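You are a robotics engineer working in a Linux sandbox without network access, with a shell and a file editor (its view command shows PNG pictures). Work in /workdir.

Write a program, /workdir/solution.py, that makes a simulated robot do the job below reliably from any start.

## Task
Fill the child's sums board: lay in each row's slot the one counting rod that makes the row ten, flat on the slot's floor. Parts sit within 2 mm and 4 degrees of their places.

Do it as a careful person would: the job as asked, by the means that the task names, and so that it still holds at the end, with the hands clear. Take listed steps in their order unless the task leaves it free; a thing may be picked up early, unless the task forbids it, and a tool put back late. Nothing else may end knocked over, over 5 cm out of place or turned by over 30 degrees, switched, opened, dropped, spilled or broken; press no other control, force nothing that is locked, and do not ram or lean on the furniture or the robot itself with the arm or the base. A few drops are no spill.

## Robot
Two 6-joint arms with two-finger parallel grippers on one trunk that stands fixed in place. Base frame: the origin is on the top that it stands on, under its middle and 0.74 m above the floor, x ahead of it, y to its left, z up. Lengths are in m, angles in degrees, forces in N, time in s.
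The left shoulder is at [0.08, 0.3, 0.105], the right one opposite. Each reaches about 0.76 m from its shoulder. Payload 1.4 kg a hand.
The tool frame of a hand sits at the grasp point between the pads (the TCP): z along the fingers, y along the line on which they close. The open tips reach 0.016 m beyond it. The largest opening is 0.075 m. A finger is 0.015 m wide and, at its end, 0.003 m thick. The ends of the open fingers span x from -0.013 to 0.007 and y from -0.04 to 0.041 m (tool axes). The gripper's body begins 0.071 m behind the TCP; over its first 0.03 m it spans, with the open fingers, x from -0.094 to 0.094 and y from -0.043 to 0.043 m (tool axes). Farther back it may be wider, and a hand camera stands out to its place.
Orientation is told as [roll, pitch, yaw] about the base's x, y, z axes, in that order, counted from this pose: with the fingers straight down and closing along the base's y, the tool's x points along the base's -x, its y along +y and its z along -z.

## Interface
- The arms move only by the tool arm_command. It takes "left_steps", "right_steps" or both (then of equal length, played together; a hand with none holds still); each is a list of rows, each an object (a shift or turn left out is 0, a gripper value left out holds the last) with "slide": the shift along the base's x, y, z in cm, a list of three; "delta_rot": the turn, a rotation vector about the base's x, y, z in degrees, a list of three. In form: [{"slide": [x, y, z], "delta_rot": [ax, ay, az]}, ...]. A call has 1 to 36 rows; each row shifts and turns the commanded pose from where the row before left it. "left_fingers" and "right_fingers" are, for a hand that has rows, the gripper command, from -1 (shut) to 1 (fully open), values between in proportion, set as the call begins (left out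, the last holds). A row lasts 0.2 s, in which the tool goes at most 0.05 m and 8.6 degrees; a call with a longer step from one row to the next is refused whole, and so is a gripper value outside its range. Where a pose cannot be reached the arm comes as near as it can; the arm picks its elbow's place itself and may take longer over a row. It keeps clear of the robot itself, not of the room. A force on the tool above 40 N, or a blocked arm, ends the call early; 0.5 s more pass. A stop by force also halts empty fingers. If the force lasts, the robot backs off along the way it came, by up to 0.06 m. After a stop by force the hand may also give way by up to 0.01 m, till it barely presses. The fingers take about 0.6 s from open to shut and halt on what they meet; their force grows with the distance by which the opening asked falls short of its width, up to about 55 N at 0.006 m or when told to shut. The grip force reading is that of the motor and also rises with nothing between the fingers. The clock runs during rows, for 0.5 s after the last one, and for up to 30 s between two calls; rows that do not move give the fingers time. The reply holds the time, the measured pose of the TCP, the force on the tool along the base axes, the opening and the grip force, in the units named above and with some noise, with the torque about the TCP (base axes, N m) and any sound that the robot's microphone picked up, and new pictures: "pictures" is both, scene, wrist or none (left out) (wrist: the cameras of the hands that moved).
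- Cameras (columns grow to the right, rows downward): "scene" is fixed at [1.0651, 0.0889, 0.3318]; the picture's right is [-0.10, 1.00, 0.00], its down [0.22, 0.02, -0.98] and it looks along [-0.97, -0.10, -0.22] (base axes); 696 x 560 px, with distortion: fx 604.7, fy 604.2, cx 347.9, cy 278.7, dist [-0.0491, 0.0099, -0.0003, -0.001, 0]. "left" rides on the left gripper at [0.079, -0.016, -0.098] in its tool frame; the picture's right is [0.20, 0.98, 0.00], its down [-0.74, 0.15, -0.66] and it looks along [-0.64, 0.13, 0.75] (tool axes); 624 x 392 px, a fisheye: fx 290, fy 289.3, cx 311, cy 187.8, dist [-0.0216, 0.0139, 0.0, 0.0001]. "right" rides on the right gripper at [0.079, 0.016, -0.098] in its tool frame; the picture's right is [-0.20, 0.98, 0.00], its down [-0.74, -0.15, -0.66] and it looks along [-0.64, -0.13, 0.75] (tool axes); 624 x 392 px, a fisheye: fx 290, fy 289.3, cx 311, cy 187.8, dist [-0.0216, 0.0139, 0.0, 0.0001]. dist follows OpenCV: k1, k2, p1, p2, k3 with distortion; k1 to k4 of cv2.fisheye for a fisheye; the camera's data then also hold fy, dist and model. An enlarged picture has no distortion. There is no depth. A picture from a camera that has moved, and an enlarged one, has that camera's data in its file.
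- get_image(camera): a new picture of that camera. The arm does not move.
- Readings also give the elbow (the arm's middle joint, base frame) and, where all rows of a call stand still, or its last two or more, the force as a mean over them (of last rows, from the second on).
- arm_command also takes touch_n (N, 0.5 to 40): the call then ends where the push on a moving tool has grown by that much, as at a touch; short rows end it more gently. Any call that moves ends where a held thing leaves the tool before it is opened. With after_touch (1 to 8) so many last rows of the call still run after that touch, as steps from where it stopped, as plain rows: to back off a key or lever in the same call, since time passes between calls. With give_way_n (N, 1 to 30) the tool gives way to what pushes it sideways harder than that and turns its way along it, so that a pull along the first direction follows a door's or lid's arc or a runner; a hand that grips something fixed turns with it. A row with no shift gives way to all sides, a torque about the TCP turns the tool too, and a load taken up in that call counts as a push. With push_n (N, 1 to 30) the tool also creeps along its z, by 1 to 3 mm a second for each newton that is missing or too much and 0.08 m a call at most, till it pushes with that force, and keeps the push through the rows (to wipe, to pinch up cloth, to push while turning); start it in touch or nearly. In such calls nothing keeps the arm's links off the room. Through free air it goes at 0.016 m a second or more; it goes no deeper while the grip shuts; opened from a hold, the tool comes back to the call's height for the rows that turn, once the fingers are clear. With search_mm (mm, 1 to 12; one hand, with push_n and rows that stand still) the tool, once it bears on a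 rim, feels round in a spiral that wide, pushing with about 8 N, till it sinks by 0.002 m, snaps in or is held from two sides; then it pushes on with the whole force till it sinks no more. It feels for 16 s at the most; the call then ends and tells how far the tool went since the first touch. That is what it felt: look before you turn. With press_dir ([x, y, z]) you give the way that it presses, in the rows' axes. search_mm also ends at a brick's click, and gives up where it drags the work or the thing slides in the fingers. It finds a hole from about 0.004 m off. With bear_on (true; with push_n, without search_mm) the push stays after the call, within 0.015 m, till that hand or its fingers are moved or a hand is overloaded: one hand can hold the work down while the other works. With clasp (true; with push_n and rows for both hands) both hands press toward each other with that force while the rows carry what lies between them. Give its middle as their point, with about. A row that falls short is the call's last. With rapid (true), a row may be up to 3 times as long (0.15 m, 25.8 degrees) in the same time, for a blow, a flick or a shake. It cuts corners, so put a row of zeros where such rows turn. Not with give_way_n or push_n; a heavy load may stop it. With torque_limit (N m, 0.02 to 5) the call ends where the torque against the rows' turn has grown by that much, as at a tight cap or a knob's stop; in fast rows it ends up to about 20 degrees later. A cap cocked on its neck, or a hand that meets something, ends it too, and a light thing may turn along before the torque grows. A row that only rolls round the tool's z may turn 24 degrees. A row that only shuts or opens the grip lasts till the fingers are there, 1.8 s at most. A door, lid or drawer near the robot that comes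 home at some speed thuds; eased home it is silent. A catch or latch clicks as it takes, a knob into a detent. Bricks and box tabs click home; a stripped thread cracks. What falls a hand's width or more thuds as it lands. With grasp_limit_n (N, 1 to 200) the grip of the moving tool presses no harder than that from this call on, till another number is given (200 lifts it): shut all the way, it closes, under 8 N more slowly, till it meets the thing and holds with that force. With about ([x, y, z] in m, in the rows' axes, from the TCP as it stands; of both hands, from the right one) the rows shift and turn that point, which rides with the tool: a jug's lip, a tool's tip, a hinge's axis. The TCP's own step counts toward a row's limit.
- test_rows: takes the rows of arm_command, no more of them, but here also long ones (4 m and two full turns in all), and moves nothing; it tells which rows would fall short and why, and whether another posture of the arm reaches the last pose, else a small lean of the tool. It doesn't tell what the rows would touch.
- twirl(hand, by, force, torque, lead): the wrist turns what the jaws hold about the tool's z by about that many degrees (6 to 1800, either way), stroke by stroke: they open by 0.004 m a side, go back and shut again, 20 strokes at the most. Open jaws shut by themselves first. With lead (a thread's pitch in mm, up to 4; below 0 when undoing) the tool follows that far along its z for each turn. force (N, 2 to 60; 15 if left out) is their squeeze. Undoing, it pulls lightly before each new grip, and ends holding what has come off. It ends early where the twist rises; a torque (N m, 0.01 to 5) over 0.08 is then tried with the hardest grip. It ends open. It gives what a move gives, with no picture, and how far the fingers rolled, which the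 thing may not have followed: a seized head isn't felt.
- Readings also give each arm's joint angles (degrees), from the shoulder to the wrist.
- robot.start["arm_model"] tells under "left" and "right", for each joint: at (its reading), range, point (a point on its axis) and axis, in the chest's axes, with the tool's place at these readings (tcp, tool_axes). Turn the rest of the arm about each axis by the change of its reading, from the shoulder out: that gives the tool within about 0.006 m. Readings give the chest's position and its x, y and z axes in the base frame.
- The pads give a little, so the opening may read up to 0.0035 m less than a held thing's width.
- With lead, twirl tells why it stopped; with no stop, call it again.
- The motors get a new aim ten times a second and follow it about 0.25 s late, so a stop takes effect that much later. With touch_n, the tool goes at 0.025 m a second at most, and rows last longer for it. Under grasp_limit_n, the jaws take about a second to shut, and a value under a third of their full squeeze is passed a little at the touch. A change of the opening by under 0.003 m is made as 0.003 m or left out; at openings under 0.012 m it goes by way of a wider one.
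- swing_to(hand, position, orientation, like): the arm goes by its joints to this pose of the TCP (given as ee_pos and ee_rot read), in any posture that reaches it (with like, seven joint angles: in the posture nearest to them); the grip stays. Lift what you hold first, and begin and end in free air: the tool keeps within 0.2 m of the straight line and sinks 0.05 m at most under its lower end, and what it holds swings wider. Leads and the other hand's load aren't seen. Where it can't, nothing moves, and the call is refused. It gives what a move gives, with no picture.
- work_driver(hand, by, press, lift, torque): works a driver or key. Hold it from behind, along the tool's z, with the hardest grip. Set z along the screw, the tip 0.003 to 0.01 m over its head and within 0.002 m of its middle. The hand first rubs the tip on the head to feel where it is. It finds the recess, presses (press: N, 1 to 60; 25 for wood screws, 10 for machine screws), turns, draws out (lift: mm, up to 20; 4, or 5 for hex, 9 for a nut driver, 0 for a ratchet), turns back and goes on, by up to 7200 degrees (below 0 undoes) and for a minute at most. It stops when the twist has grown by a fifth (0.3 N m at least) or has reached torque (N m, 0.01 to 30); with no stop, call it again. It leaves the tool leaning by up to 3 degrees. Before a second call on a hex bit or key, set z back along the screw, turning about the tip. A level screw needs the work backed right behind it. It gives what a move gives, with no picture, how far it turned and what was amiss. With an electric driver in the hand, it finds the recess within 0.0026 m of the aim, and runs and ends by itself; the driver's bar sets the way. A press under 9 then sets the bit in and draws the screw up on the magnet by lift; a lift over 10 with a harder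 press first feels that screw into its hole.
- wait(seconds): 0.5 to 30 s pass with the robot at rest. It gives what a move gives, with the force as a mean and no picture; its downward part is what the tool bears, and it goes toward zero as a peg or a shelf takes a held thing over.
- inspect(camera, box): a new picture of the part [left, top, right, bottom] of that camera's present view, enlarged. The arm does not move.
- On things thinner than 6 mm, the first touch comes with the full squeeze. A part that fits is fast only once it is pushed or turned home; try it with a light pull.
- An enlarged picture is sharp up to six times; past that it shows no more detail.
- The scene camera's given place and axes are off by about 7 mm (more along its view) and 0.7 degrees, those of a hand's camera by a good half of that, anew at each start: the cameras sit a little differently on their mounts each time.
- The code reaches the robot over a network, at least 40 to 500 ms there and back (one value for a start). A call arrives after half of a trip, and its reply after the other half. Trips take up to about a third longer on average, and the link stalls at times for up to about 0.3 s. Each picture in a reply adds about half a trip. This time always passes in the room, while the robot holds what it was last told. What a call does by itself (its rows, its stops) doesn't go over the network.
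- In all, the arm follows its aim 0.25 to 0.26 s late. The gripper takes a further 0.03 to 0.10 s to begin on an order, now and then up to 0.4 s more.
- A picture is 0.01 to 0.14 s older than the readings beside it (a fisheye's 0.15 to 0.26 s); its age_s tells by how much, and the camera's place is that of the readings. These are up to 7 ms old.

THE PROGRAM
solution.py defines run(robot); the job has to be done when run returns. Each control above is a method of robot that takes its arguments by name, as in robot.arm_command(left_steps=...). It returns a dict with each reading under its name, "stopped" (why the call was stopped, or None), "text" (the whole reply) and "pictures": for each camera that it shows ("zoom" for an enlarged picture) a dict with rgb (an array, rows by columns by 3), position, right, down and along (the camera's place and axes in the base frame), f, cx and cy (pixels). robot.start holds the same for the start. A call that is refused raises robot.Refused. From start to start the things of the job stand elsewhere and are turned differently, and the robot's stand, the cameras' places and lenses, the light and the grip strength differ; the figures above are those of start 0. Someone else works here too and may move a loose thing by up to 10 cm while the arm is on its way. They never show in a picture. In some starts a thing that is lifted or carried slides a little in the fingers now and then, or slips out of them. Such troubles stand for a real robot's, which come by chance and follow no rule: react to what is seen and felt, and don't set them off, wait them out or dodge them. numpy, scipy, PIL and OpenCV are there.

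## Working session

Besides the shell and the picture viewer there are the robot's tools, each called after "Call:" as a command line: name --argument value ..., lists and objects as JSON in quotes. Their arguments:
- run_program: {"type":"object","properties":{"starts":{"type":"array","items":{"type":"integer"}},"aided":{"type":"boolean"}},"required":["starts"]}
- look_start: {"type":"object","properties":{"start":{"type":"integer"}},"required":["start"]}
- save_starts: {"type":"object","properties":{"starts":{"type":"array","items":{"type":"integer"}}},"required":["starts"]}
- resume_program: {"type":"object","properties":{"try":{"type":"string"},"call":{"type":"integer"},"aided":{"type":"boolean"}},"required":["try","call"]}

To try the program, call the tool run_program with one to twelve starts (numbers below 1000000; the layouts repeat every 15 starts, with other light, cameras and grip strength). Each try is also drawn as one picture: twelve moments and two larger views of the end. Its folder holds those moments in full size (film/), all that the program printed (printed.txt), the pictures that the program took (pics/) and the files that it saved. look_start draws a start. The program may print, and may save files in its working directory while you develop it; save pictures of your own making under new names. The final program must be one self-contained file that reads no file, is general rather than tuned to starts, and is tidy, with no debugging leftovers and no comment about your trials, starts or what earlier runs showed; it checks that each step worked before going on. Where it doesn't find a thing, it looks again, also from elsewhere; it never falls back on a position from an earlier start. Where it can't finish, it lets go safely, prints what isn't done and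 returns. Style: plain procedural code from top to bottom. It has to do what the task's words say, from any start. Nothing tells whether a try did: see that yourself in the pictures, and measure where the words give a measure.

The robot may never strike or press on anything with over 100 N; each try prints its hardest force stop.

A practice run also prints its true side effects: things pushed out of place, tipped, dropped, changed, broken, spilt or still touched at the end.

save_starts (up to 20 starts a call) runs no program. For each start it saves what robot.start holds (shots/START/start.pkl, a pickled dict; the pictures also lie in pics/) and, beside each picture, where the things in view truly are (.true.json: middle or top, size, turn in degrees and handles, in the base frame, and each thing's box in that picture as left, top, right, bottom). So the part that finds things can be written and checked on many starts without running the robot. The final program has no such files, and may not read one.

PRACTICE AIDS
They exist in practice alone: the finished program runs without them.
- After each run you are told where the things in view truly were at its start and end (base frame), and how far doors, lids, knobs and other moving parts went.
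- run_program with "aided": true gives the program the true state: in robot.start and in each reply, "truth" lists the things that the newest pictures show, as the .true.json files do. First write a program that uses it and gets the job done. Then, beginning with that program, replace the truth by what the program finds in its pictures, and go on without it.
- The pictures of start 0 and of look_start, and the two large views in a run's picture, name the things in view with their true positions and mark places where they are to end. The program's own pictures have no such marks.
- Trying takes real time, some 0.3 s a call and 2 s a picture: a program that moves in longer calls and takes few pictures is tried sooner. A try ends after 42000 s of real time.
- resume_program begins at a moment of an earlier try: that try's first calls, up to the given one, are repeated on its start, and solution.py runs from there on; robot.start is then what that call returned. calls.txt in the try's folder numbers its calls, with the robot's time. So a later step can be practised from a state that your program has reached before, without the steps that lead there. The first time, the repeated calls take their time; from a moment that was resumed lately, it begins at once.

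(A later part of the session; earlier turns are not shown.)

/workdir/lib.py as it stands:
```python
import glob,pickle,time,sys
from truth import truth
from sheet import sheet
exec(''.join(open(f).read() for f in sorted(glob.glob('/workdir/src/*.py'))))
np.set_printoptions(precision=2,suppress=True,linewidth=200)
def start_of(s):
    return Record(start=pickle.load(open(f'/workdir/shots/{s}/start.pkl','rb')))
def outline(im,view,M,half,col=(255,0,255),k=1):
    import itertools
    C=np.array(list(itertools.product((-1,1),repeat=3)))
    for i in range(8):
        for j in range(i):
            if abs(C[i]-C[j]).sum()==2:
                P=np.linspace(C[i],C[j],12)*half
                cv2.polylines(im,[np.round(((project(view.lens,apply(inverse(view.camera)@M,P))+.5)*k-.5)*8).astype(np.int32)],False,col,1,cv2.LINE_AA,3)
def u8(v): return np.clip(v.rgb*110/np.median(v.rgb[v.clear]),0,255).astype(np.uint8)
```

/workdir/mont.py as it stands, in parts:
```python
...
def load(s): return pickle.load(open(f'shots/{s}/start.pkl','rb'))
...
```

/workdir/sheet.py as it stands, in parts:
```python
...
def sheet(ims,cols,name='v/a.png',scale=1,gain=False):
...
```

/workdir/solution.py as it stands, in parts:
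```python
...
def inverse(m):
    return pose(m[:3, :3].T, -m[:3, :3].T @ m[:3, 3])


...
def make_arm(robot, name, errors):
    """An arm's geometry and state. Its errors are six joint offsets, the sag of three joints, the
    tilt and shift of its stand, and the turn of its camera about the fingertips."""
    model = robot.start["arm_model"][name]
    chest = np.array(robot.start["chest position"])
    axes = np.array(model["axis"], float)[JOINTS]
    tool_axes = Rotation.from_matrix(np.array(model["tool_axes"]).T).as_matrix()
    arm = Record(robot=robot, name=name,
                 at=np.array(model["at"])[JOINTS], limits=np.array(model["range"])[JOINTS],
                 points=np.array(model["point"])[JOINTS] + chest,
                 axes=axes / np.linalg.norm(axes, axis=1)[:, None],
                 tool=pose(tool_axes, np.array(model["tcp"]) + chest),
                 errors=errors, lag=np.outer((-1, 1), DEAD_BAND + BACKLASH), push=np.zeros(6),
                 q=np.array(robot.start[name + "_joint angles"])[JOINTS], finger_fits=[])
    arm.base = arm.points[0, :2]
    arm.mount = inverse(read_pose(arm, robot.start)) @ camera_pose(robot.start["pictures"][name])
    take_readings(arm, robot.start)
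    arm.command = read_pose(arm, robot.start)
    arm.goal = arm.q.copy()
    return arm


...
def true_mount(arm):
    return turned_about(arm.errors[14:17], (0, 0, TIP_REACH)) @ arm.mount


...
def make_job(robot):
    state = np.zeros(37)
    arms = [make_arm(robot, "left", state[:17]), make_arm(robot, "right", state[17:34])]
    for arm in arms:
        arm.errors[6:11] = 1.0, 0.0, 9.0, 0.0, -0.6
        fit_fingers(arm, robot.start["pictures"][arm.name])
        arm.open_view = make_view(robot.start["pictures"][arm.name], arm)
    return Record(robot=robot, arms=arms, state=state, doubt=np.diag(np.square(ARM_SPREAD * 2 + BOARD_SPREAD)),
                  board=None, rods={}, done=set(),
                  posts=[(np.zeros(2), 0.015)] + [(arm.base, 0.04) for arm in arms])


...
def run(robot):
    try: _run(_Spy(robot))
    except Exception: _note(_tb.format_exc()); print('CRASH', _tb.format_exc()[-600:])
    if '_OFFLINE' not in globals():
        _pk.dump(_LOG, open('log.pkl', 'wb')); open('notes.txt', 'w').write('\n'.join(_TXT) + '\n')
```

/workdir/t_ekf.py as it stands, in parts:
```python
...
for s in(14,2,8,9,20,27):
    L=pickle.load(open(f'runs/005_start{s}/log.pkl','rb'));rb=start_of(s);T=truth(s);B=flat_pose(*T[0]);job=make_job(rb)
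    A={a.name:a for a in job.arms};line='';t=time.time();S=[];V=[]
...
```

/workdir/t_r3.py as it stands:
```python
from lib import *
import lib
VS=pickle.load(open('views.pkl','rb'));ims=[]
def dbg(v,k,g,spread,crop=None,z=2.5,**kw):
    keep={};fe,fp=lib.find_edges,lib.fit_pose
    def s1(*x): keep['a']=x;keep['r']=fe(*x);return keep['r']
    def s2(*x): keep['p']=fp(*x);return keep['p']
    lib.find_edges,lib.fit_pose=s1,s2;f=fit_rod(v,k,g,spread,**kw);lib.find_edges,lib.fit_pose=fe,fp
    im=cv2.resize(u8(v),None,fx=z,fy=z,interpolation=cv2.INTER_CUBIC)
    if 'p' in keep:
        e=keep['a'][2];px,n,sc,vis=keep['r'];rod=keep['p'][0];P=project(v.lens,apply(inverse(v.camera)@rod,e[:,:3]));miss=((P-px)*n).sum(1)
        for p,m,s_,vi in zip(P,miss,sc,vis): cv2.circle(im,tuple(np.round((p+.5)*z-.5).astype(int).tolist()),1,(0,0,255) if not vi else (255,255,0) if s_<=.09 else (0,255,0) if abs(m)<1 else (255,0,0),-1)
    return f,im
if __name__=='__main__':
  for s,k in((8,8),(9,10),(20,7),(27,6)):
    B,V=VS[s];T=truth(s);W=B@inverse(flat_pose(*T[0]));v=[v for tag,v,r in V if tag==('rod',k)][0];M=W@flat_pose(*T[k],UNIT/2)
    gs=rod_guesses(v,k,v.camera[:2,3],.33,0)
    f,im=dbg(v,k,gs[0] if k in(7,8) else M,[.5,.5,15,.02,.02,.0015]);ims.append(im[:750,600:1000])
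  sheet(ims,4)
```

```bash
cd /workdir; ls runs | tail -3; grep -v -E "held|glide" runs/*_start0/notes.txt | tail -75 | cut -d: -f2- | tr -d ',' | cut -c1-150
```

```text
007_start0
008_start0
008_start1
find 14 [1 2 3 4 5 6 7 8 9 10] missing [] fingers [5 5]
ROD 10 15 ('right' 1.0 'turn' 180 180 'pitch' 0 'reach' 0.055 'side' -1)
 took 10 22 (16.9 [0.1 0.2 -0.5 3.5 -1.0 1.3])
  bear 25 near [-3.8 -1.9 1.3] far [-1.3 6.6] rollpitch [12.1 1.7] F [-0.8 1.8 7.5]
  bear 26 near [-0.9 1.7 -1.3] far [3.0 8.4] rollpitch [13.0 3.1] F [0.8 3.2 1.9]
  bear 27 near [0.1 1.7 -0.3] far [1.7 4.3] rollpitch [12.8 1.4] F [-1.5 -2.7 0.4]
  bear 28 near [-0.3 1.7 0.1] far [1.2 3.1] rollpitch [0.8 0.9] F [-3.0 -2.7 1.6]
  bear 29 near [-0.8 1.7 0.4] far [1.1 2.5] rollpitch [0.4 0.7] F [-4.5 -3.5 2.7]
ROD 9 33 ('left' 7.0 'turn' 0 0 'pitch' 0 'reach' 0.055 'side' 1)
 took 9 38 (17.2 [-0.1 -0.9 0.2 0.7 -0.1 1.6])
  bear 44 near [-1.4 -3.5 0.4] far [-2.7 5.3] rollpitch [12.2 1.8] F [0.5 0.9 2.2]
  bear 45 near [0.4 0.2 -2.8] far [1.2 4.9] rollpitch [13.2 2.7] F [1.9 -3.0 2.1]
  bear 46 near [1.1 0.3 -2.2] far [0.1 0.2] rollpitch [13.3 0.8] F [-1.3 2.3 -0.5]
  bear 47 near [1.1 0.7 -4.1] far [0.6 -3.3] rollpitch [0.6 0.3] F [-3.3 2.3 -0.5]
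  bear 48 near [-0.1 -0.1 -4.4] far [-0.2 -4.0] rollpitch [0.3 0.1] F [-3.4 1.8 3.1]
ROD 8 51 ('left' 0.0 'turn' 0 0 'pitch' 0 'reach' 0.055 'side' 1)
 took 8 56 (17.2 [-0.1 0.1 0.2 0.9 -0.0 0.9])
  bear 59 near [-4.0 -2.7 -1.6] far [-2.0 2.6] rollpitch [11.9 1.7] F [-0.4 -1.0 3.1]
  bear 60 near [-0.9 0.8 -3.9] far [1.6 4.2] rollpitch [12.9 3.3] F [1.8 -2.8 0.7]
  bear 61 near [0.6 0.6 -3.2] far [0.9 0.1] rollpitch [12.8 1.3] F [-0.3 1.7 -0.5]
  bear 62 near [0.8 1.3 -6.2] far [1.2 -4.0] rollpitch [0.3 0.9] F [-1.9 2.1 -0.3]
  bear 63 near [-0.2 0.3 -6.5] far [0.2 -5.4] rollpitch [-0.0 0.5] F [-3.1 2.1 2.7]
ROD 7 67 ('right' 1.5 'turn' 180 180 'pitch' 0 'reach' 0.055 'side' -1)
 took 7 72 (16.9 [0.1 0.6 -0.3 1.5 -0.5 1.3])
  bear 76 near [-1.9 -3.2 0.4] far [-1.8 4.5] rollpitch [12.5 1.9] F [0.7 1.6 4.1]
  bear 77 near [1.3 0.6 -1.4] far [2.0 5.0] rollpitch [13.4 2.9] F [0.8 1.0 0.4]
  bear 78 near [1.4 1.0 0.3] far [1.1 2.6] rollpitch [13.2 1.1] F [-0.5 -3.3 0.4]
  bear 79 near [0.6 1.1 -2.4] far [1.3 -0.8] rollpitch [0.7 0.7] F [-2.2 -2.2 -0.1]
  bear 80 near [-0.3 1.0 -2.8] far [1.1 -1.7] rollpitch [0.4 0.5] F [-2.7 -3.1 2.9]
ROD 6 84 ('left' 0.0 'turn' 0 0 'pitch' 0 'reach' 0.05399999999999999 'side' -1)
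 took 6 89 (16.9 [-0.1 -0.4 0.0 0.4 0.0 0.8])
  bear 94 near [-4.2 -3.7 -1.8] far [-3.1 3.5] rollpitch [12.1 2.8] F [-0.3 0.2 2.0]
  bear 95 near [-0.2 0.1 -4.8] far [0.7 1.1] rollpitch [12.7 3.2] F [-2.1 -1.8 0.5]
  bear 96 near [0.6 -0.3 -3.6] far [0.2 -2.0] rollpitch [13.0 0.9] F [-3.0 2.1 0.2]
  bear 97 near [-0.4 1.1 -5.5] far [1.0 -4.3] rollpitch [0.6 0.7] F [1.3 -2.7 0.5]
  bear 98 near [-0.9 0.7 -6.0] far [0.5 -5.7] rollpitch [-0.2 0.2] F [-1.0 0.4 2.9]
ROD 5 101 ('left' 2.9 'turn' 0 0 'pitch' -24 'reach' 0.045 'side' -1)
 took 5 106 (16.9 [-0.0 -0.2 -0.2 -0.7 -0.1 -0.9])
  NO BOARD 108
  bear 109 near [-3.4 -1.6 -4.1] far [-0.7 0.3] rollpitch [12.0 2.9] F [-0.5 0.3 1.6]
  bear 110 near [-1.3 -1.5 -5.4] far [-1.1 1.4] rollpitch [13.8 4.3] F [-3.1 0.1 -0.8]
  bear 111 near [-0.6 -0.9 -5.2] far [-0.8 -3.4] rollpitch [13.5 1.2] F [-2.7 0.8 -0.5]
  bear 112 near [-0.5 -0.0 -4.5] far [-0.3 -2.9] rollpitch [0.7 1.0] F [1.4 -1.8 0.9]
  bear 113 near [-1.3 -0.6 -6.6] far [-0.9 -6.0] rollpitch [-0.2 0.4] F [-1.2 2.0 5.1]
ROD 4 117 ('right' 0.0 'turn' 180 180 'pitch' 0 'reach' 0.036 'side' -1)
 took 4 122 (16.9 [0.0 0.3 -0.0 0.5 0.1 -0.6])
  bear 125 near [-2.1 -0.4 -0.9] far [0.2 3.3] rollpitch [12.1 3.4] F [-0.3 -3.5 -0.8]
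  bear 126 near [-1.1 -0.1 -2.9] far [0.8 2.7] rollpitch [13.5 4.5] F [2.4 3.3 2.2]
  bear 127 near [5.0 4.0 -0.5] far [4.4 -0.2] rollpitch [12.7 0.3] F [-0.5 -3.4 -0.3]
  bear 128 near [4.4 5.0 -0.6] far [4.9 -0.4] rollpitch [0.0 0.1] F [-1.8 -3.5 0.1]
  bear 129 near [1.8 3.6 -0.7] far [3.7 -0.6] rollpitch [-0.4 0.1] F [-1.1 0.3 5.7]
ROD 3 132 ('right' 2.6 'turn' 180 180 'pitch' -8 'reach' 0.026999999999999996 'side' -1)
 took 3 139 (16.9 [0.0 0.5 -0.0 -1.2 0.0 -0.4])
  bear 142 near [-3.8 -1.7 -3.4] far [-1.4 0.5] rollpitch [12.2 4.2] F [1.1 -0.1 0.5]
  bear 143 near [1.4 2.5 -2.4] far [3.2 2.0] rollpitch [12.8 4.6] F [1.0 2.7 0.1]
  bear 144 near [4.2 5.4 -1.9] far [5.5 -1.5] rollpitch [12.2 0.4] F [-0.1 -3.4 -0.5]
  bear 145 near [3.9 5.7 -2.0] far [5.7 -1.9] rollpitch [-0.5 0.1] F [-1.4 -1.9 0.9]
  bear 146 near [1.0 4.2 -2.4] far [4.2 -2.1] rollpitch [-0.5 0.4] F [-2.0 -4.5 3.3]
ROD 2 150 ('left' 0.0 'turn' 0 0 'pitch' 0 'reach' 0.018 'side' -1)
 took 2 155 (16.9 [-0.0 -0.0 -0.0 -0.0 -0.1 -0.6])
  bear 158 near [-2.9 -2.4 -4.5] far [-2.0 -1.0] rollpitch [11.9 5.7] F [-0.2 1.2 2.5]
  bear 159 near [0.2 -0.2 -3.4] far [0.3 0.8] rollpitch [13.0 6.7] F [-0.3 -3.0 1.0]
  bear 160 near [1.3 -1.1 -5.4] far [-0.9 -5.0] rollpitch [13.3 0.7] F [-1.5 1.2 0.7]
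  bear 161 near [-0.3 0.7 -5.2] far [0.7 -4.7] rollpitch [0.3 0.7] F [0.8 -1.6 -0.5]
  bear 162 near [-0.5 -0.1 -8.2] far [-0.2 -8.1] rollpitch [-0.3 0.2] F [-0.6 1.0 4.2]
ROD 1 166 ('right' 0.0 'turn' 90 180 'pitch' 0 'reach' 0.009 'side' -1)
 took 1 171 (16.9 [0.0 0.1 -0.0 1.5 0.1 -1.2])
  bear 177 near [-3.0 -3.7 -2.7] far [-3.4 0.4] rollpitch [12.1 10.0] F [0.2 -0.3 0.4]
  bear 178 near [-0.1 -0.9 -3.1] far [-0.5 0.2] rollpitch [13.5 10.8] F [1.2 4.0 0.7]
  bear 179 near [1.5 -0.4 -2.8] far [-0.3 -2.4] rollpitch [13.8 1.3] F [2.3 -3.5 -0.8]
  bear 180 near [0.9 1.0 -6.3] far [0.9 -6.1] rollpitch [0.7 0.5] F [-1.0 -3.9 -0.2]
  bear 181 near [-1.1 0.6 -8.3] far [0.6 -8.1] rollpitch [0.1 0.5] F [-0.5 -4.1 0.8]
```

```bash
cd /workdir && cat > replay.py <<'E'
import pickle,glob,cv2,numpy as np,copy,sys
def unpack(r):
    r=dict(r);r['pictures']={k:dict(p,rgb=cv2.imdecode(p['rgb'],1)) for k,p in r['pictures'].items()};return r
class Stop(BaseException): pass
class Fake:
    class Refused(Exception): pass
    def __init__(s,L,upto): s.L=L;s.i=0;s.start=unpack(L[0][2]);s.upto=upto
    def __getattr__(s,n):
        def f(**k):
            s.i+=1
            if s.i>=len(s.L) or s.i>s.upto: raise Stop
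            if s.L[s.i][0]!=n: print('DIVERGED',s.i,n,s.L[s.i][0]);raise Stop
            if s.L[s.i][2] is None: raise s.Refused('x')
            return unpack(s.L[s.i][2])
        return f
def replay(d,names=(),upto=1e9):
    """returns namespace and captured calls [(name,call,args,result,locals)] of the run's own solution"""
    d=sorted(glob.glob(f'/workdir/runs/{d}'))[-1];G={'_OFFLINE':1};exec(open(d+'/solution.py').read(),G);C=[]
    def snap(x):
        R=G['Record']
        if isinstance(x,R): return R(**{k:(None if k in('robot','open_view') else v if k in('rgb','clear','lens') else snap(v)) for k,v in vars(x).items()})
        if isinstance(x,(list,tuple)): return type(x)(snap(v) for v in x)
        if isinstance(x,dict): return {k:snap(v) for k,v in x.items()}
        return copy.copy(x) if isinstance(x,(np.ndarray,set)) else x
    for n in names: G['_watch'](n,lambda r,L,*a,n=n,**k:C.append((n,len(G['_LOG'])-1,snap(a),snap(r))))
    L=pickle.load(open(d+'/log.pkl','rb'))
    try: G['run'](Fake(L,upto))
    except Stop: pass
    return G,C,L
if __name__=='__main__':
    G,C,L=replay(sys.argv[1],sys.argv[2].split(','));pickle.dump(C,open(f'cap_{sys.argv[1]}.pkl','wb'));print(len(C))
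E
time (python replay.py 008_start0 see_held_rod,squared,board_in & python replay.py 008_start1 see_held_rod,squared,board_in; wait)
grep -E "ROD|held" runs/008_start0/notes.txt | tr -d ',' | cut -c1-60 | head -32; grep -A12 "ROD 4" runs/008_start1/notes.txt | cut -c1-200 | head -16
cat > t_h.py <<'E'
from t_r3 import *
ims=[]
C=pickle.load(open('cap_008_start0.pkl','rb'))
for n,i,a,r in C:
    if n=='see_held_rod' and i in(22,24,38,41,72,75,139,171):
        v,k,held=a;tool=v.camera@inverse(true_mount(v.arm))
        f,im=dbg(v,k,tool@held,[0.7, 1.5, 0.7, 0.004, 0.001, 0.0015],z=2);ims.append(im[:620,400:850])
sheet(ims,4)
E
python t_h.py
```

```text
95
90
ROD 10 15 ('right' 1.0 'turn' 180 180 'pitch' 0 'reach' 0.05
  held 22 [0.1 0.4 -0.5 2.6 -1.0 -0.3]
  held 23 [0.0 -0.3 0.0 0.3 -0.0 0.3]
  held 24 [0.0 -0.4 0.0 0.2 -0.1 0.3]
ROD 9 33 ('left' 7.0 'turn' 0 0 'pitch' 0 'reach' 0.055 'sid
  held 38 [-0.1 -0.8 0.2 0.5 -0.1 0.4]
  held 39 [-0.0 -0.1 -0.1 -0.0 -0.0 -0.3]
  held 40 [0.0 -0.5 0.1 0.4 0.0 0.3]
  held 41 [-0.0 -0.3 0.1 0.4 0.2 1.0]
  held 42 [-0.0 0.1 -0.0 0.1 0.1 0.2]
  held 43 [-0.1 0.0 -0.0 0.0 0.1 0.2]
ROD 8 51 ('left' 0.0 'turn' 0 0 'pitch' 0 'reach' 0.055 'sid
  held 56 [-0.1 -0.1 0.2 -0.2 -0.0 0.2]
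  held 57 [-0.0 -0.4 0.1 0.3 0.1 0.5]
  held 58 [-0.0 -0.2 0.0 0.3 0.1 0.6]
ROD 7 67 ('right' 1.5 'turn' 180 180 'pitch' 0 'reach' 0.055
  held 72 [0.1 0.2 -0.3 0.0 -0.5 0.3]
  held 73 [0.0 0.0 -0.0 0.1 0.0 0.1]
  held 74 [0.1 -2.4 -0.3 -3.1 -0.0 0.2]
  held 75 [0.1 0.2 -0.0 0.1 -0.0 0.2]
ROD 6 84 ('left' 0.0 'turn' 0 0 'pitch' 0 'reach' 0.05399999
  held 89 [-0.1 -0.3 0.0 0.1 0.0 0.8]
  held 90 [-0.1 -0.3 -0.0 0.1 0.1 0.3]
  held 91 [-0.0 0.1 -0.0 0.1 -0.0 0.1]
  held 92 [-0.0 -0.1 0.0 -0.0 -0.1 0.0]
  held 93 [-0.0 -0.0 0.0 0.0 0.1 0.0]
ROD 5 101 ('left' 2.9 'turn' 0 0 'pitch' -24 'reach' 0.045 '
  held 106 [-0.0 -0.2 -0.2 -0.2 -0.1 0.0]
  held 107 [0.0 -0.0 0.0 0.0 0.0 0.1]
  held 108 [0.1 -0.1 -0.0 0.3 0.0 0.2]
ROD 4 117 ('right' 0.0 'turn' 180 180 'pitch' 0 'reach' 0.03
  held 122 [0.0 0.3 -0.0 -0.7 0.1 0.5]
ROD 4 115 ('left', 1.0, 'turn', 180, 180, 'pitch', 8, 'reach', 0.036, 'side', -1)
 took 4 116 None
find 123 [4] missing [] fingers [5, 5]
ROD 4 125 ('left', 1.0, 'turn', 180, 180, 'pitch', 8, 'reach', 0.036, 'side', -1)
 took 4 126 None
find 133 [4] missing [] fingers [5, 5]
ROD 4 135 ('left', 1.0, 'turn', 180, 180, 'pitch', 8, 'reach', 0.036, 'side', -1)
 took 4 136 None
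ROD 3 137 ('left', 0.0, 'turn', 180, 180, 'pitch', 0, 'reach', 0.026999999999999996, 'side', -1)
  held 142 [-0.0, 0.6, -0.2, -0.1, -0.6, 0.5]
 took 3 142 (16.7, [-0.0, 0.6, -0.2, -2.1, -0.6, 0.0])
  held 143 [0.0, 0.3, 0.0, 0.2, 0.1, 0.3]
  glide 144 near [-2.9, -2.3, 5.2] far [-2.0, 8.9] roll,pitch [12.2, 4.0] F [0.5, -0.4, 2.0]
  held 144 [-0.0, 0.1, -0.0, 0.1, -0.0, 0.3]
  bear 145 near [-2.8, -3.5, -3.9] far [-3.1, -0.3] roll,pitch [12.1, 3.9] F [-0.6, 0.1, 1.3]
  bear 146 near [2.9, 2.5, -2.6] far [3.0, 1.7] roll,pitch [12.6, 4.5] F [1.6, 1.4, 2.4]
real	0m26.190s
user	0m48.440s
sys	0m1.505s
```

View /workdir/v/a.png

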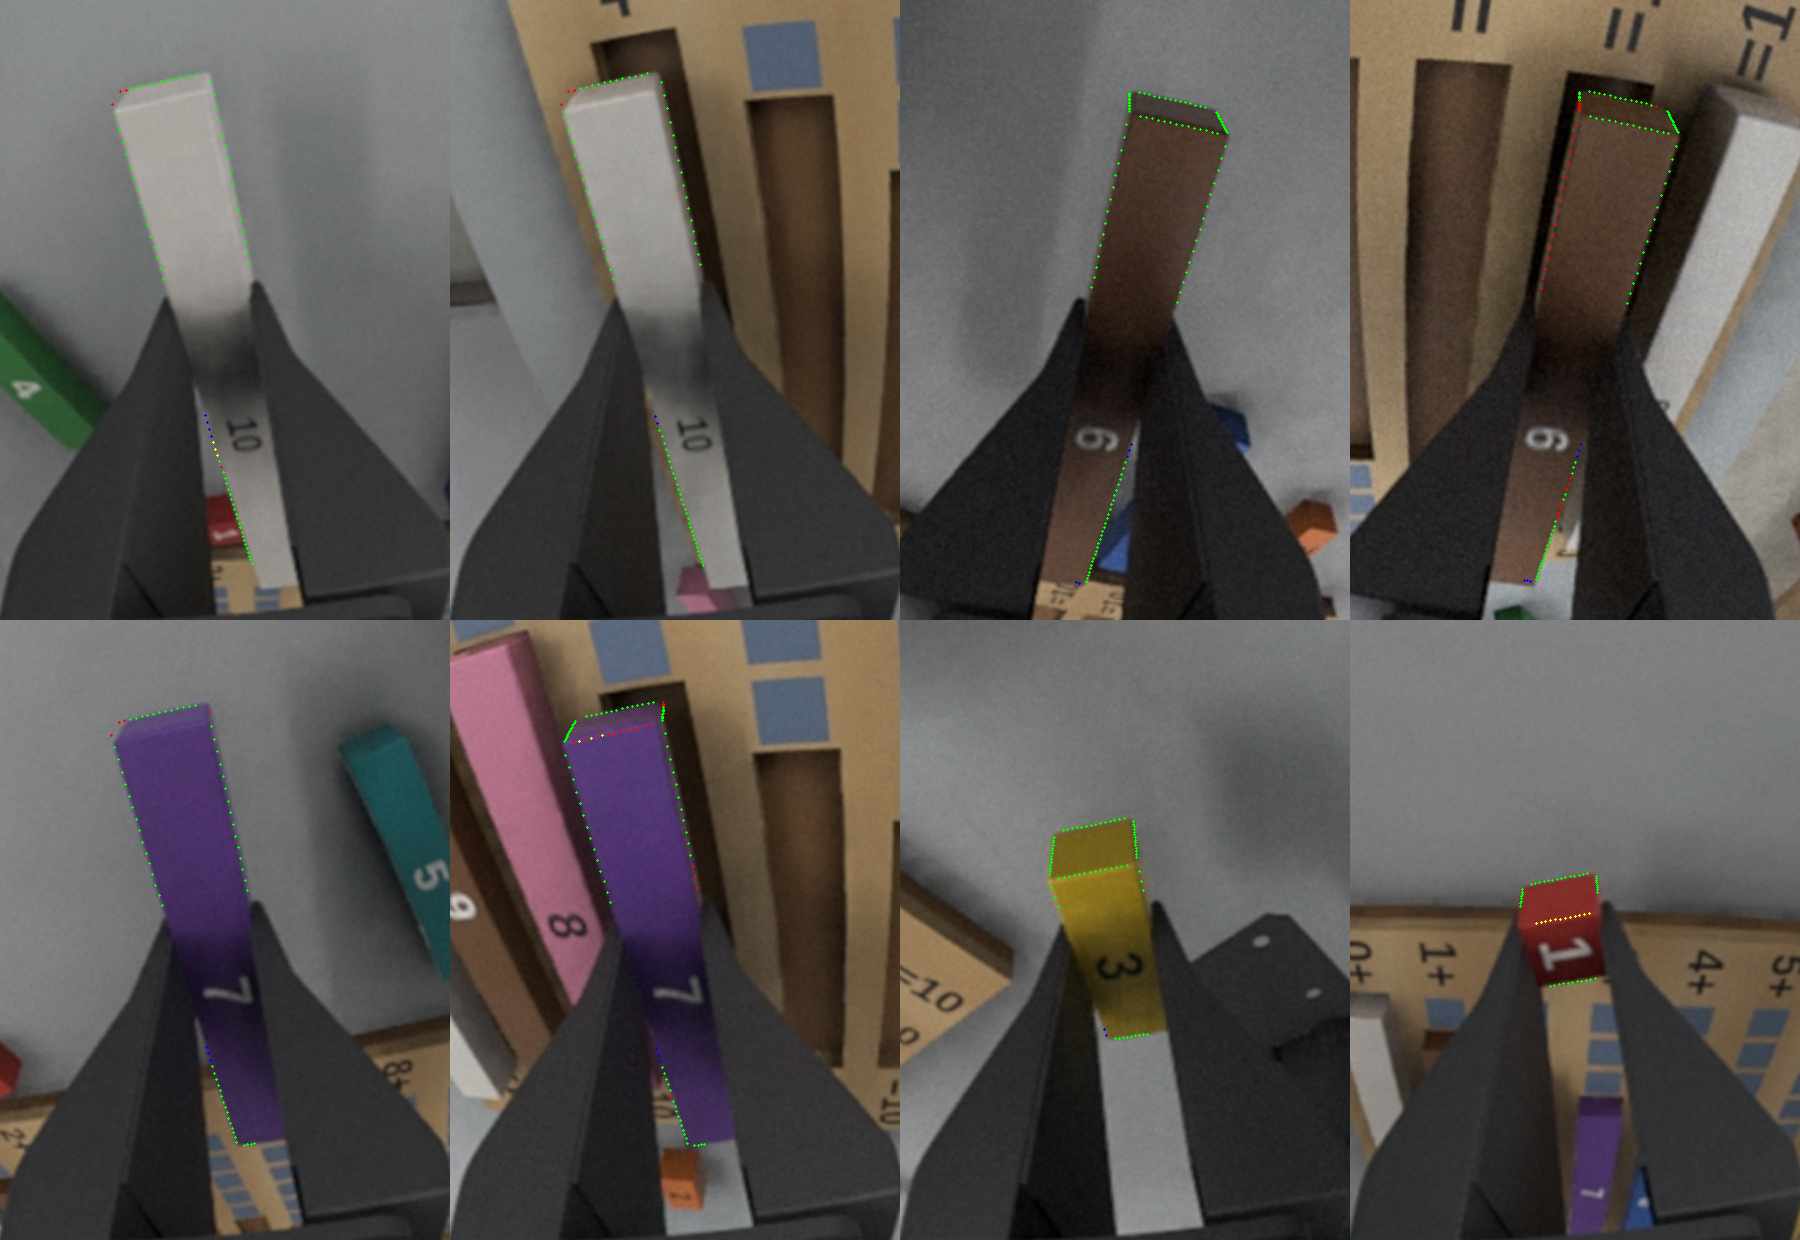

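```bash
cd /workdir && ls && wc -l src/*.py && cat src/a_head.py src/b_arm.py
```

```text
an2.py
boardobs.pkl
build.sh
cap_008_start0.pkl
cap_008_start1.pkl
fitboard.py
geo.py
kin.py
lay.py
lib.py
mont.py
pics
replay.py
runs
sheet.py
shots
show.py
solution.py
src
start0
t_back.py
t_board.py
t_cal.py
t_col.py
t_col2.py
t_depth.py
t_ekf.py
t_f4.py
t_fing.py
t_fing2.py
t_fing3.py
t_geom.py
t_h.py
t_lens.py
t_plan.py
t_r2.py
t_r3.py
t_r4.py
t_r5.py
t_reach.py
t_res.py
t_rods.py
t_top.py
t_v.py
truth.py
v
views.pkl
x_collect.py
x_debug.py
  105 src/a_head.py
  196 src/b_arm.py
  204 src/c1_view.py
  190 src/c2_board.py
  142 src/c3_rods.py
  139 src/d_plan.py
   93 src/e_find.py
  126 src/f_job.py
 1195 total
"""Fill the sums board: lay the counting rod of length 10 - n in the slot of row n."""
from types import SimpleNamespace as Record

import cv2
import numpy as np
from scipy import ndimage
from scipy.optimize import least_squares
from scipy.spatial.transform import Rotation

# The job's things, in metres. The board's frame lies on the table under its middle, with x along
# the rows toward "=10". A rod's frame lies at its middle, with x along it.
UNIT = 0.018
ROW_PITCH = 0.030
BOARD_HALF = (0.124, 0.160)
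BOARD_TOP = 0.016
SLOT_FLOOR = 0.009
SLOT_END = 0.084
SLOT_PLAY = 0.0004
FIRST_SQUARE = -0.0875
SQUARE_HALF = 0.0072
SQUARE_TOP = BOARD_TOP + 0.0006
NAMES = dict(enumerate("red orange yellow green teal blue purple pink brown white".split(), 1))
TINTS = {1: (0.75, -0.03), 2: (0.57, -0.68), 3: (0.17, -1.05), 4: (-0.6, -0.55), 5: (-0.78, 0.03),
         6: (-0.42, 0.52), 7: (0.32, 0.6), 8: (0.43, 0.16), 9: (0.32, -0.24), 10: (0.02, -0.02)}
OTHER_TINTS = [(0.16, -0.29), (0.24, -0.36), (-0.12, 0.15)]

# The robot.
JOINTS = [0, 1, 3, 4, 5, 6]
DEAD_BAND = np.array([0.42, 0.9, 0.6, 0.8, 0.5, 0.55])
BACKLASH = np.array([0.22, 0.1, 0.1, 0.1, 0.1, 0.1])
FULL_OPENING = 0.075
TIP_REACH = 0.016
PICK_OPENING = 0.032
MAX_REACH = 0.055
WORK_HALF_WIDTH = 0.40
HOVER = 0.045
PARK = np.array([0.0, -10, 95, 85, 90, 0])
HAND_OUTLINE = [(0.094, 0, -0.098), (0.04, 0, -0.098), (0.005, 0.045, -0.075), (0.005, -0.045, -0.075),
                (-0.045, 0.045, -0.075), (-0.045, -0.045, -0.075), (-0.094, 0.045, -0.075),
                (-0.094, -0.045, -0.075), (-0.094, 0, -0.075)]
FINGER_PARTS = [[(x, y, z) for xs, thick, z in part for x in xs for y in (0, thick)] for part in (
    (((-0.0075, 0.006), 0.0025, 0.016), ((-0.026, 0.006), 0.0062, -0.009)),
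    (((-0.026, 0.006), 0.0062, -0.009), ((-0.052, 0.006), 0.022, -0.044), ((-0.094, 0.006), 0.024, -0.062)))]
FINGER_LINES = (((-0.0105, 0.0003, 0.012), (-0.0353, 0.0003, -0.022), (1, 0, 0)),
                ((0.006, 0.0028, 0.014), (0.006, 0.0052, 0.0), (0, -1, 0)),
                ((0.006, 0.0065, -0.010), (0.006, 0.0129, -0.026), (0, -1, 0)),
                ((0.005, 0.0003, 0.016), (-0.003, 0.0003, 0.016), (0, 0, -1)))
GRIPPER_BODY = [(x, y, z) for x in (-0.094, 0.008) for y in (-0.046, 0.046) for z in (-0.062, -0.1)]
DOWN = np.diag([-1.0, 1.0, -1.0])


# ---------------------------------------------------------------- poses

def pose(turn=(0, 0, 0), shift=(0, 0, 0)):
    """A 4 x 4 pose from a rotation (matrix, or vector in degrees) and a shift."""
    m = np.eye(4)
    turn = np.asarray(turn, float)
    m[:3, :3] = turn if turn.ndim == 2 else cv2.Rodrigues(np.radians(turn))[0]
    m[:3, 3] = shift
    return m


def inverse(m):
    return pose(m[:3, :3].T, -m[:3, :3].T @ m[:3, 3])


def apply(m, points):
    return np.asarray(points, float) @ m[:3, :3].T + m[:3, 3]


def turn_of(m):
    """The rotation vector of a pose, in degrees."""
    return Rotation.from_matrix(m[:3, :3]).as_rotvec(degrees=True)


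def heading(vector):
    return np.degrees(np.arctan2(vector[1], vector[0]))


def wrap(angle, period=360.0):
    return (angle + period / 2) % period - period / 2


def flat_pose(x, y, yaw, z=0.0):
    return pose((0, 0, yaw), (x, y, z))


def blend(a, b, share):
    """The pose that lies this share of the way from a to b."""
    turn = pose(turn_of(b @ inverse(a)) * share)[:3, :3]
    return pose(turn @ a[:3, :3], a[:3, 3] + share * (b[:3, 3] - a[:3, 3]))


def turned_about(turn, point):
    return pose(turn, point) @ pose(shift=-np.asarray(point, float))


def six_numbers(m):
    return np.r_[turn_of(m), m[:3, 3]]


def raised(m, height):
    return pose(shift=(0, 0, height)) @ m


# ---------------------------------------------------------------- the arms' geometry

def make_arm(robot, name, errors):
    """An arm's geometry and state. Its errors are six joint offsets, the sag of three joints, the
    tilt and shift of its stand, and the turn of its camera about the fingertips."""
    model = robot.start["arm_model"][name]
    chest = np.array(robot.start["chest position"])
    axes = np.array(model["axis"], float)[JOINTS]
    tool_axes = Rotation.from_matrix(np.array(model["tool_axes"]).T).as_matrix()
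    arm = Record(robot=robot, name=name,
                 at=np.array(model["at"])[JOINTS], limits=np.array(model["range"])[JOINTS],
                 points=np.array(model["point"])[JOINTS] + chest,
                 axes=axes / np.linalg.norm(axes, axis=1)[:, None],
                 tool=pose(tool_axes, np.array(model["tcp"]) + chest),
                 errors=errors, lag=np.outer((-1, 1), DEAD_BAND + BACKLASH), push=np.zeros(6),
                 q=np.array(robot.start[name + "_joint angles"])[JOINTS], finger_fits=[])
    arm.base = arm.points[0, :2]
    arm.mount = inverse(read_pose(arm, robot.start)) @ camera_pose(robot.start["pictures"][name])
    take_readings(arm, robot.start)
    arm.command = read_pose(arm, robot.start)
    arm.goal = arm.q.copy()
    return arm


def chain(arm, q):
    """The tool's pose, and each joint's axis and place, at the joint angles q."""
    m = np.eye(4)
    axes, points = np.zeros((6, 3)), np.zeros((6, 3))
    for j in range(6):
        axes[j], points[j] = m[:3, :3] @ arm.axes[j], apply(m, arm.points[j])
        step = pose(arm.axes[j] * (q[j] - arm.at[j]))
        step[:3, 3] = arm.points[j] - step[:3, :3] @ arm.points[j]
        m = m @ step
    return m @ arm.tool, axes, points


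def jacobian(tool, axes, points):
    """Metres and radians of the tool for each radian of the joints."""
    return np.vstack([np.cross(axes, tool[:3, 3] - points).T, axes.T])


def bend(arm, q):
    """By how much the true joint angles exceed the read ones: fixed offsets and sag."""
    tool, axes, points = chain(arm, q)
    hand = apply(tool, (-0.04, 0, -0.14))
    return arm.errors[:6] - np.r_[0, arm.errors[6:9], 0, 0] * np.cross(axes, hand - points)[:, 2]


def stand_pose(arm):
    return pose((*arm.errors[9:11], 0), arm.errors[11:14])


def true_tool(arm, q):
    return stand_pose(arm) @ chain(arm, q + bend(arm, q))[0]


def true_mount(arm):
    return turned_about(arm.errors[14:17], (0, 0, TIP_REACH)) @ arm.mount


def solve(arm, target, q=None):
    """Joint readings that truly put the tool at the target, or None where there are none."""
    if q is None:
        q = arm.at + np.array([0, -5, 20, -15, 0, 0])
        wrist = apply(target, (-0.044, 0, -0.15))
        swing = wrap(heading(wrist[:2] - arm.base) - heading(arm.points[3, :2] - arm.base))
        q[0] += swing * arm.axes[0, 2]
        q[5] += wrap(heading(target[:3, 0]) - heading(arm.tool[:3, 0]) - swing) * arm.axes[5, 2]
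    q, target = q + bend(arm, q), inverse(stand_pose(arm)) @ target
    for _ in range(40):
        tool, axes, points = chain(arm, q)
        miss = np.r_[target[:3, 3] - tool[:3, 3], np.radians(turn_of(target @ inverse(tool)))]
        if np.abs(miss).max() < 1e-5:
            return q - bend(arm, q - bend(arm, q))
        step = np.degrees(np.linalg.lstsq(jacobian(tool, axes, points), miss, rcond=1e-4)[0])
        q = q + step * min(1.0, 20 / np.abs(step).max())
    return None


def joint_margin(arm, q):
    return min((q - arm.limits[:, 0]).min(), (arm.limits[:, 1] - q).min())


# ---------------------------------------------------------------- moving

def read_pose(arm, reply):
    turn = Rotation.from_euler("xyz", reply[arm.name + "_ee_rot"], degrees=True).as_matrix()
    return pose(turn @ DOWN, reply[arm.name + "_ee_pos"])


def take_readings(arm, reply):
    """Note the opening and the joint angles behind their backlash, sharpened by the finer reading
    of the tool's place."""
    q = np.array(reply[arm.name + "_joint angles"])[JOINTS]
    tool, axes, points = chain(arm, q)
    lever = np.radians(jacobian(tool, axes, points)[:3])
    miss = np.array(reply[arm.name + "_ee_pos"]) - tool[:3, 3]
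    q = q + lever.T @ np.linalg.solve(lever @ lever.T + 1e-5 * np.eye(3), miss)
    arm.q = np.clip(arm.q, q - BACKLASH, q + BACKLASH)
    arm.opening = reply[arm.name + "_opening"]


def rows_along(arm, poses):
    rows, last = [], arm.command
    for m in poses:
        rows.append({"slide": (100 * (m[:3, 3] - last[:3, 3])).tolist(),
                     "delta_rot": turn_of(m @ inverse(last)).tolist()})
        last = m
    return rows


def play(arm, path, opening=None, picture=False):
    """Run through a list of joint angles, one a row, leading each joint by its friction's lag.

    Returns the reply; its "stopped" tells if the arm did not get through.
    """
    poses, last = [], arm.goal
    for q in path + path[-1:] * picture:
        arm.push = np.clip(arm.push + (q - last) / 0.12, -1, 1)
        lead = arm.lag.mean(0) + arm.push * (arm.lag[1] - arm.lag[0]) / 2
        poses.append(chain(arm, np.clip(q + lead, arm.limits[:, 0] + 1.5, arm.limits[:, 1] - 1.5))[0])
        last = q
    for first in range(0, len(poses), 36):
        part = poses[first:first + 36]
        call = {arm.name + "_steps": rows_along(arm, part)}
        if opening is not None:
            call[arm.name + "_fingers"] = 2 * opening / FULL_OPENING - 1
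        if picture and first + 36 >= len(poses):
            call["pictures"] = "wrist"
        reply = arm.robot.arm_command(**call)
        take_readings(arm, reply)
        arm.command, arm.goal = part[-1], last
        if reply["stopped"] or "short" in reply["text"]:
            reply["stopped"] = reply["stopped"] or "fell short"
            arm.command, arm.goal, arm.push = read_pose(arm, reply), arm.q.copy(), np.zeros(6)
            break
    return reply


def eased(count):
    """Shares of the way for a move of so many rows that starts and ends gently."""
    return 0.5 - 0.5 * np.cos(np.pi * np.arange(1, count + 1) / count)


def rows_needed(a, b, speed):
    """How many rows an eased move between two poses takes, at so many metres a row."""
    return 1.6 * max(np.linalg.norm(b[:3, 3] - a[:3, 3]) / speed,
                     np.linalg.norm(turn_of(b @ inverse(a))) / min(6.0, 400 * speed))


def swing_path(arm, start, end):
    """Joint angles from start to end, evenly in each joint."""
    stations = [chain(arm, start + s * (end - start))[0] for s in np.linspace(0, 1, 9)]
    count = 8 * max(rows_needed(a, b, 0.035) for a, b in zip(stations, stations[1:]))
    return [start + s * (end - start) for s in eased(max(3, int(np.ceil(count))))]


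def line_path(arm, start, target, speed):
    """Joint angles that take the tool straight from the joint angles start to a true pose."""
    origin, path = true_tool(arm, start), [start]
    for share in eased(max(3, int(np.ceil(rows_needed(origin, target, speed))))):
        q = solve(arm, blend(origin, target, share), path[-1])
        if q is None:
            break
        path.append(q)
    return path[1:] or path


def swing(arm, q, opening=None, picture=False):
    """Go through free air to these joint angles."""
    arm.goal = arm.q.copy()
    return play(arm, swing_path(arm, arm.q, q), opening, picture)


def glide(arm, target, speed=0.008, opening=None, picture=False):
    """Go straight through free air to a true pose, and learn the joints' lag from what is left."""
    start = arm.goal = arm.q.copy()
    reply = play(arm, line_path(arm, start, target, speed), opening, picture)
    for j in np.flatnonzero(np.abs(arm.goal - start) > 0.7):
        side = int(arm.goal[j] > start[j])
        arm.lag[side, j] += 0.4 * np.clip(arm.goal[j] - arm.q[j], -0.4, 0.4)
    return reply


def bear(arm, targets, speed=0.003, picture=False):
    """Aim at poses in turn although something may be in the way: the soft joints give."""
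    path = [arm.goal]
    for target in targets:
        path += line_path(arm, path[-1], target, speed)
    return play(arm, path[1:], picture=picture)


def set_fingers(arm, opening):
    return play(arm, [arm.goal] * 3, opening)
```

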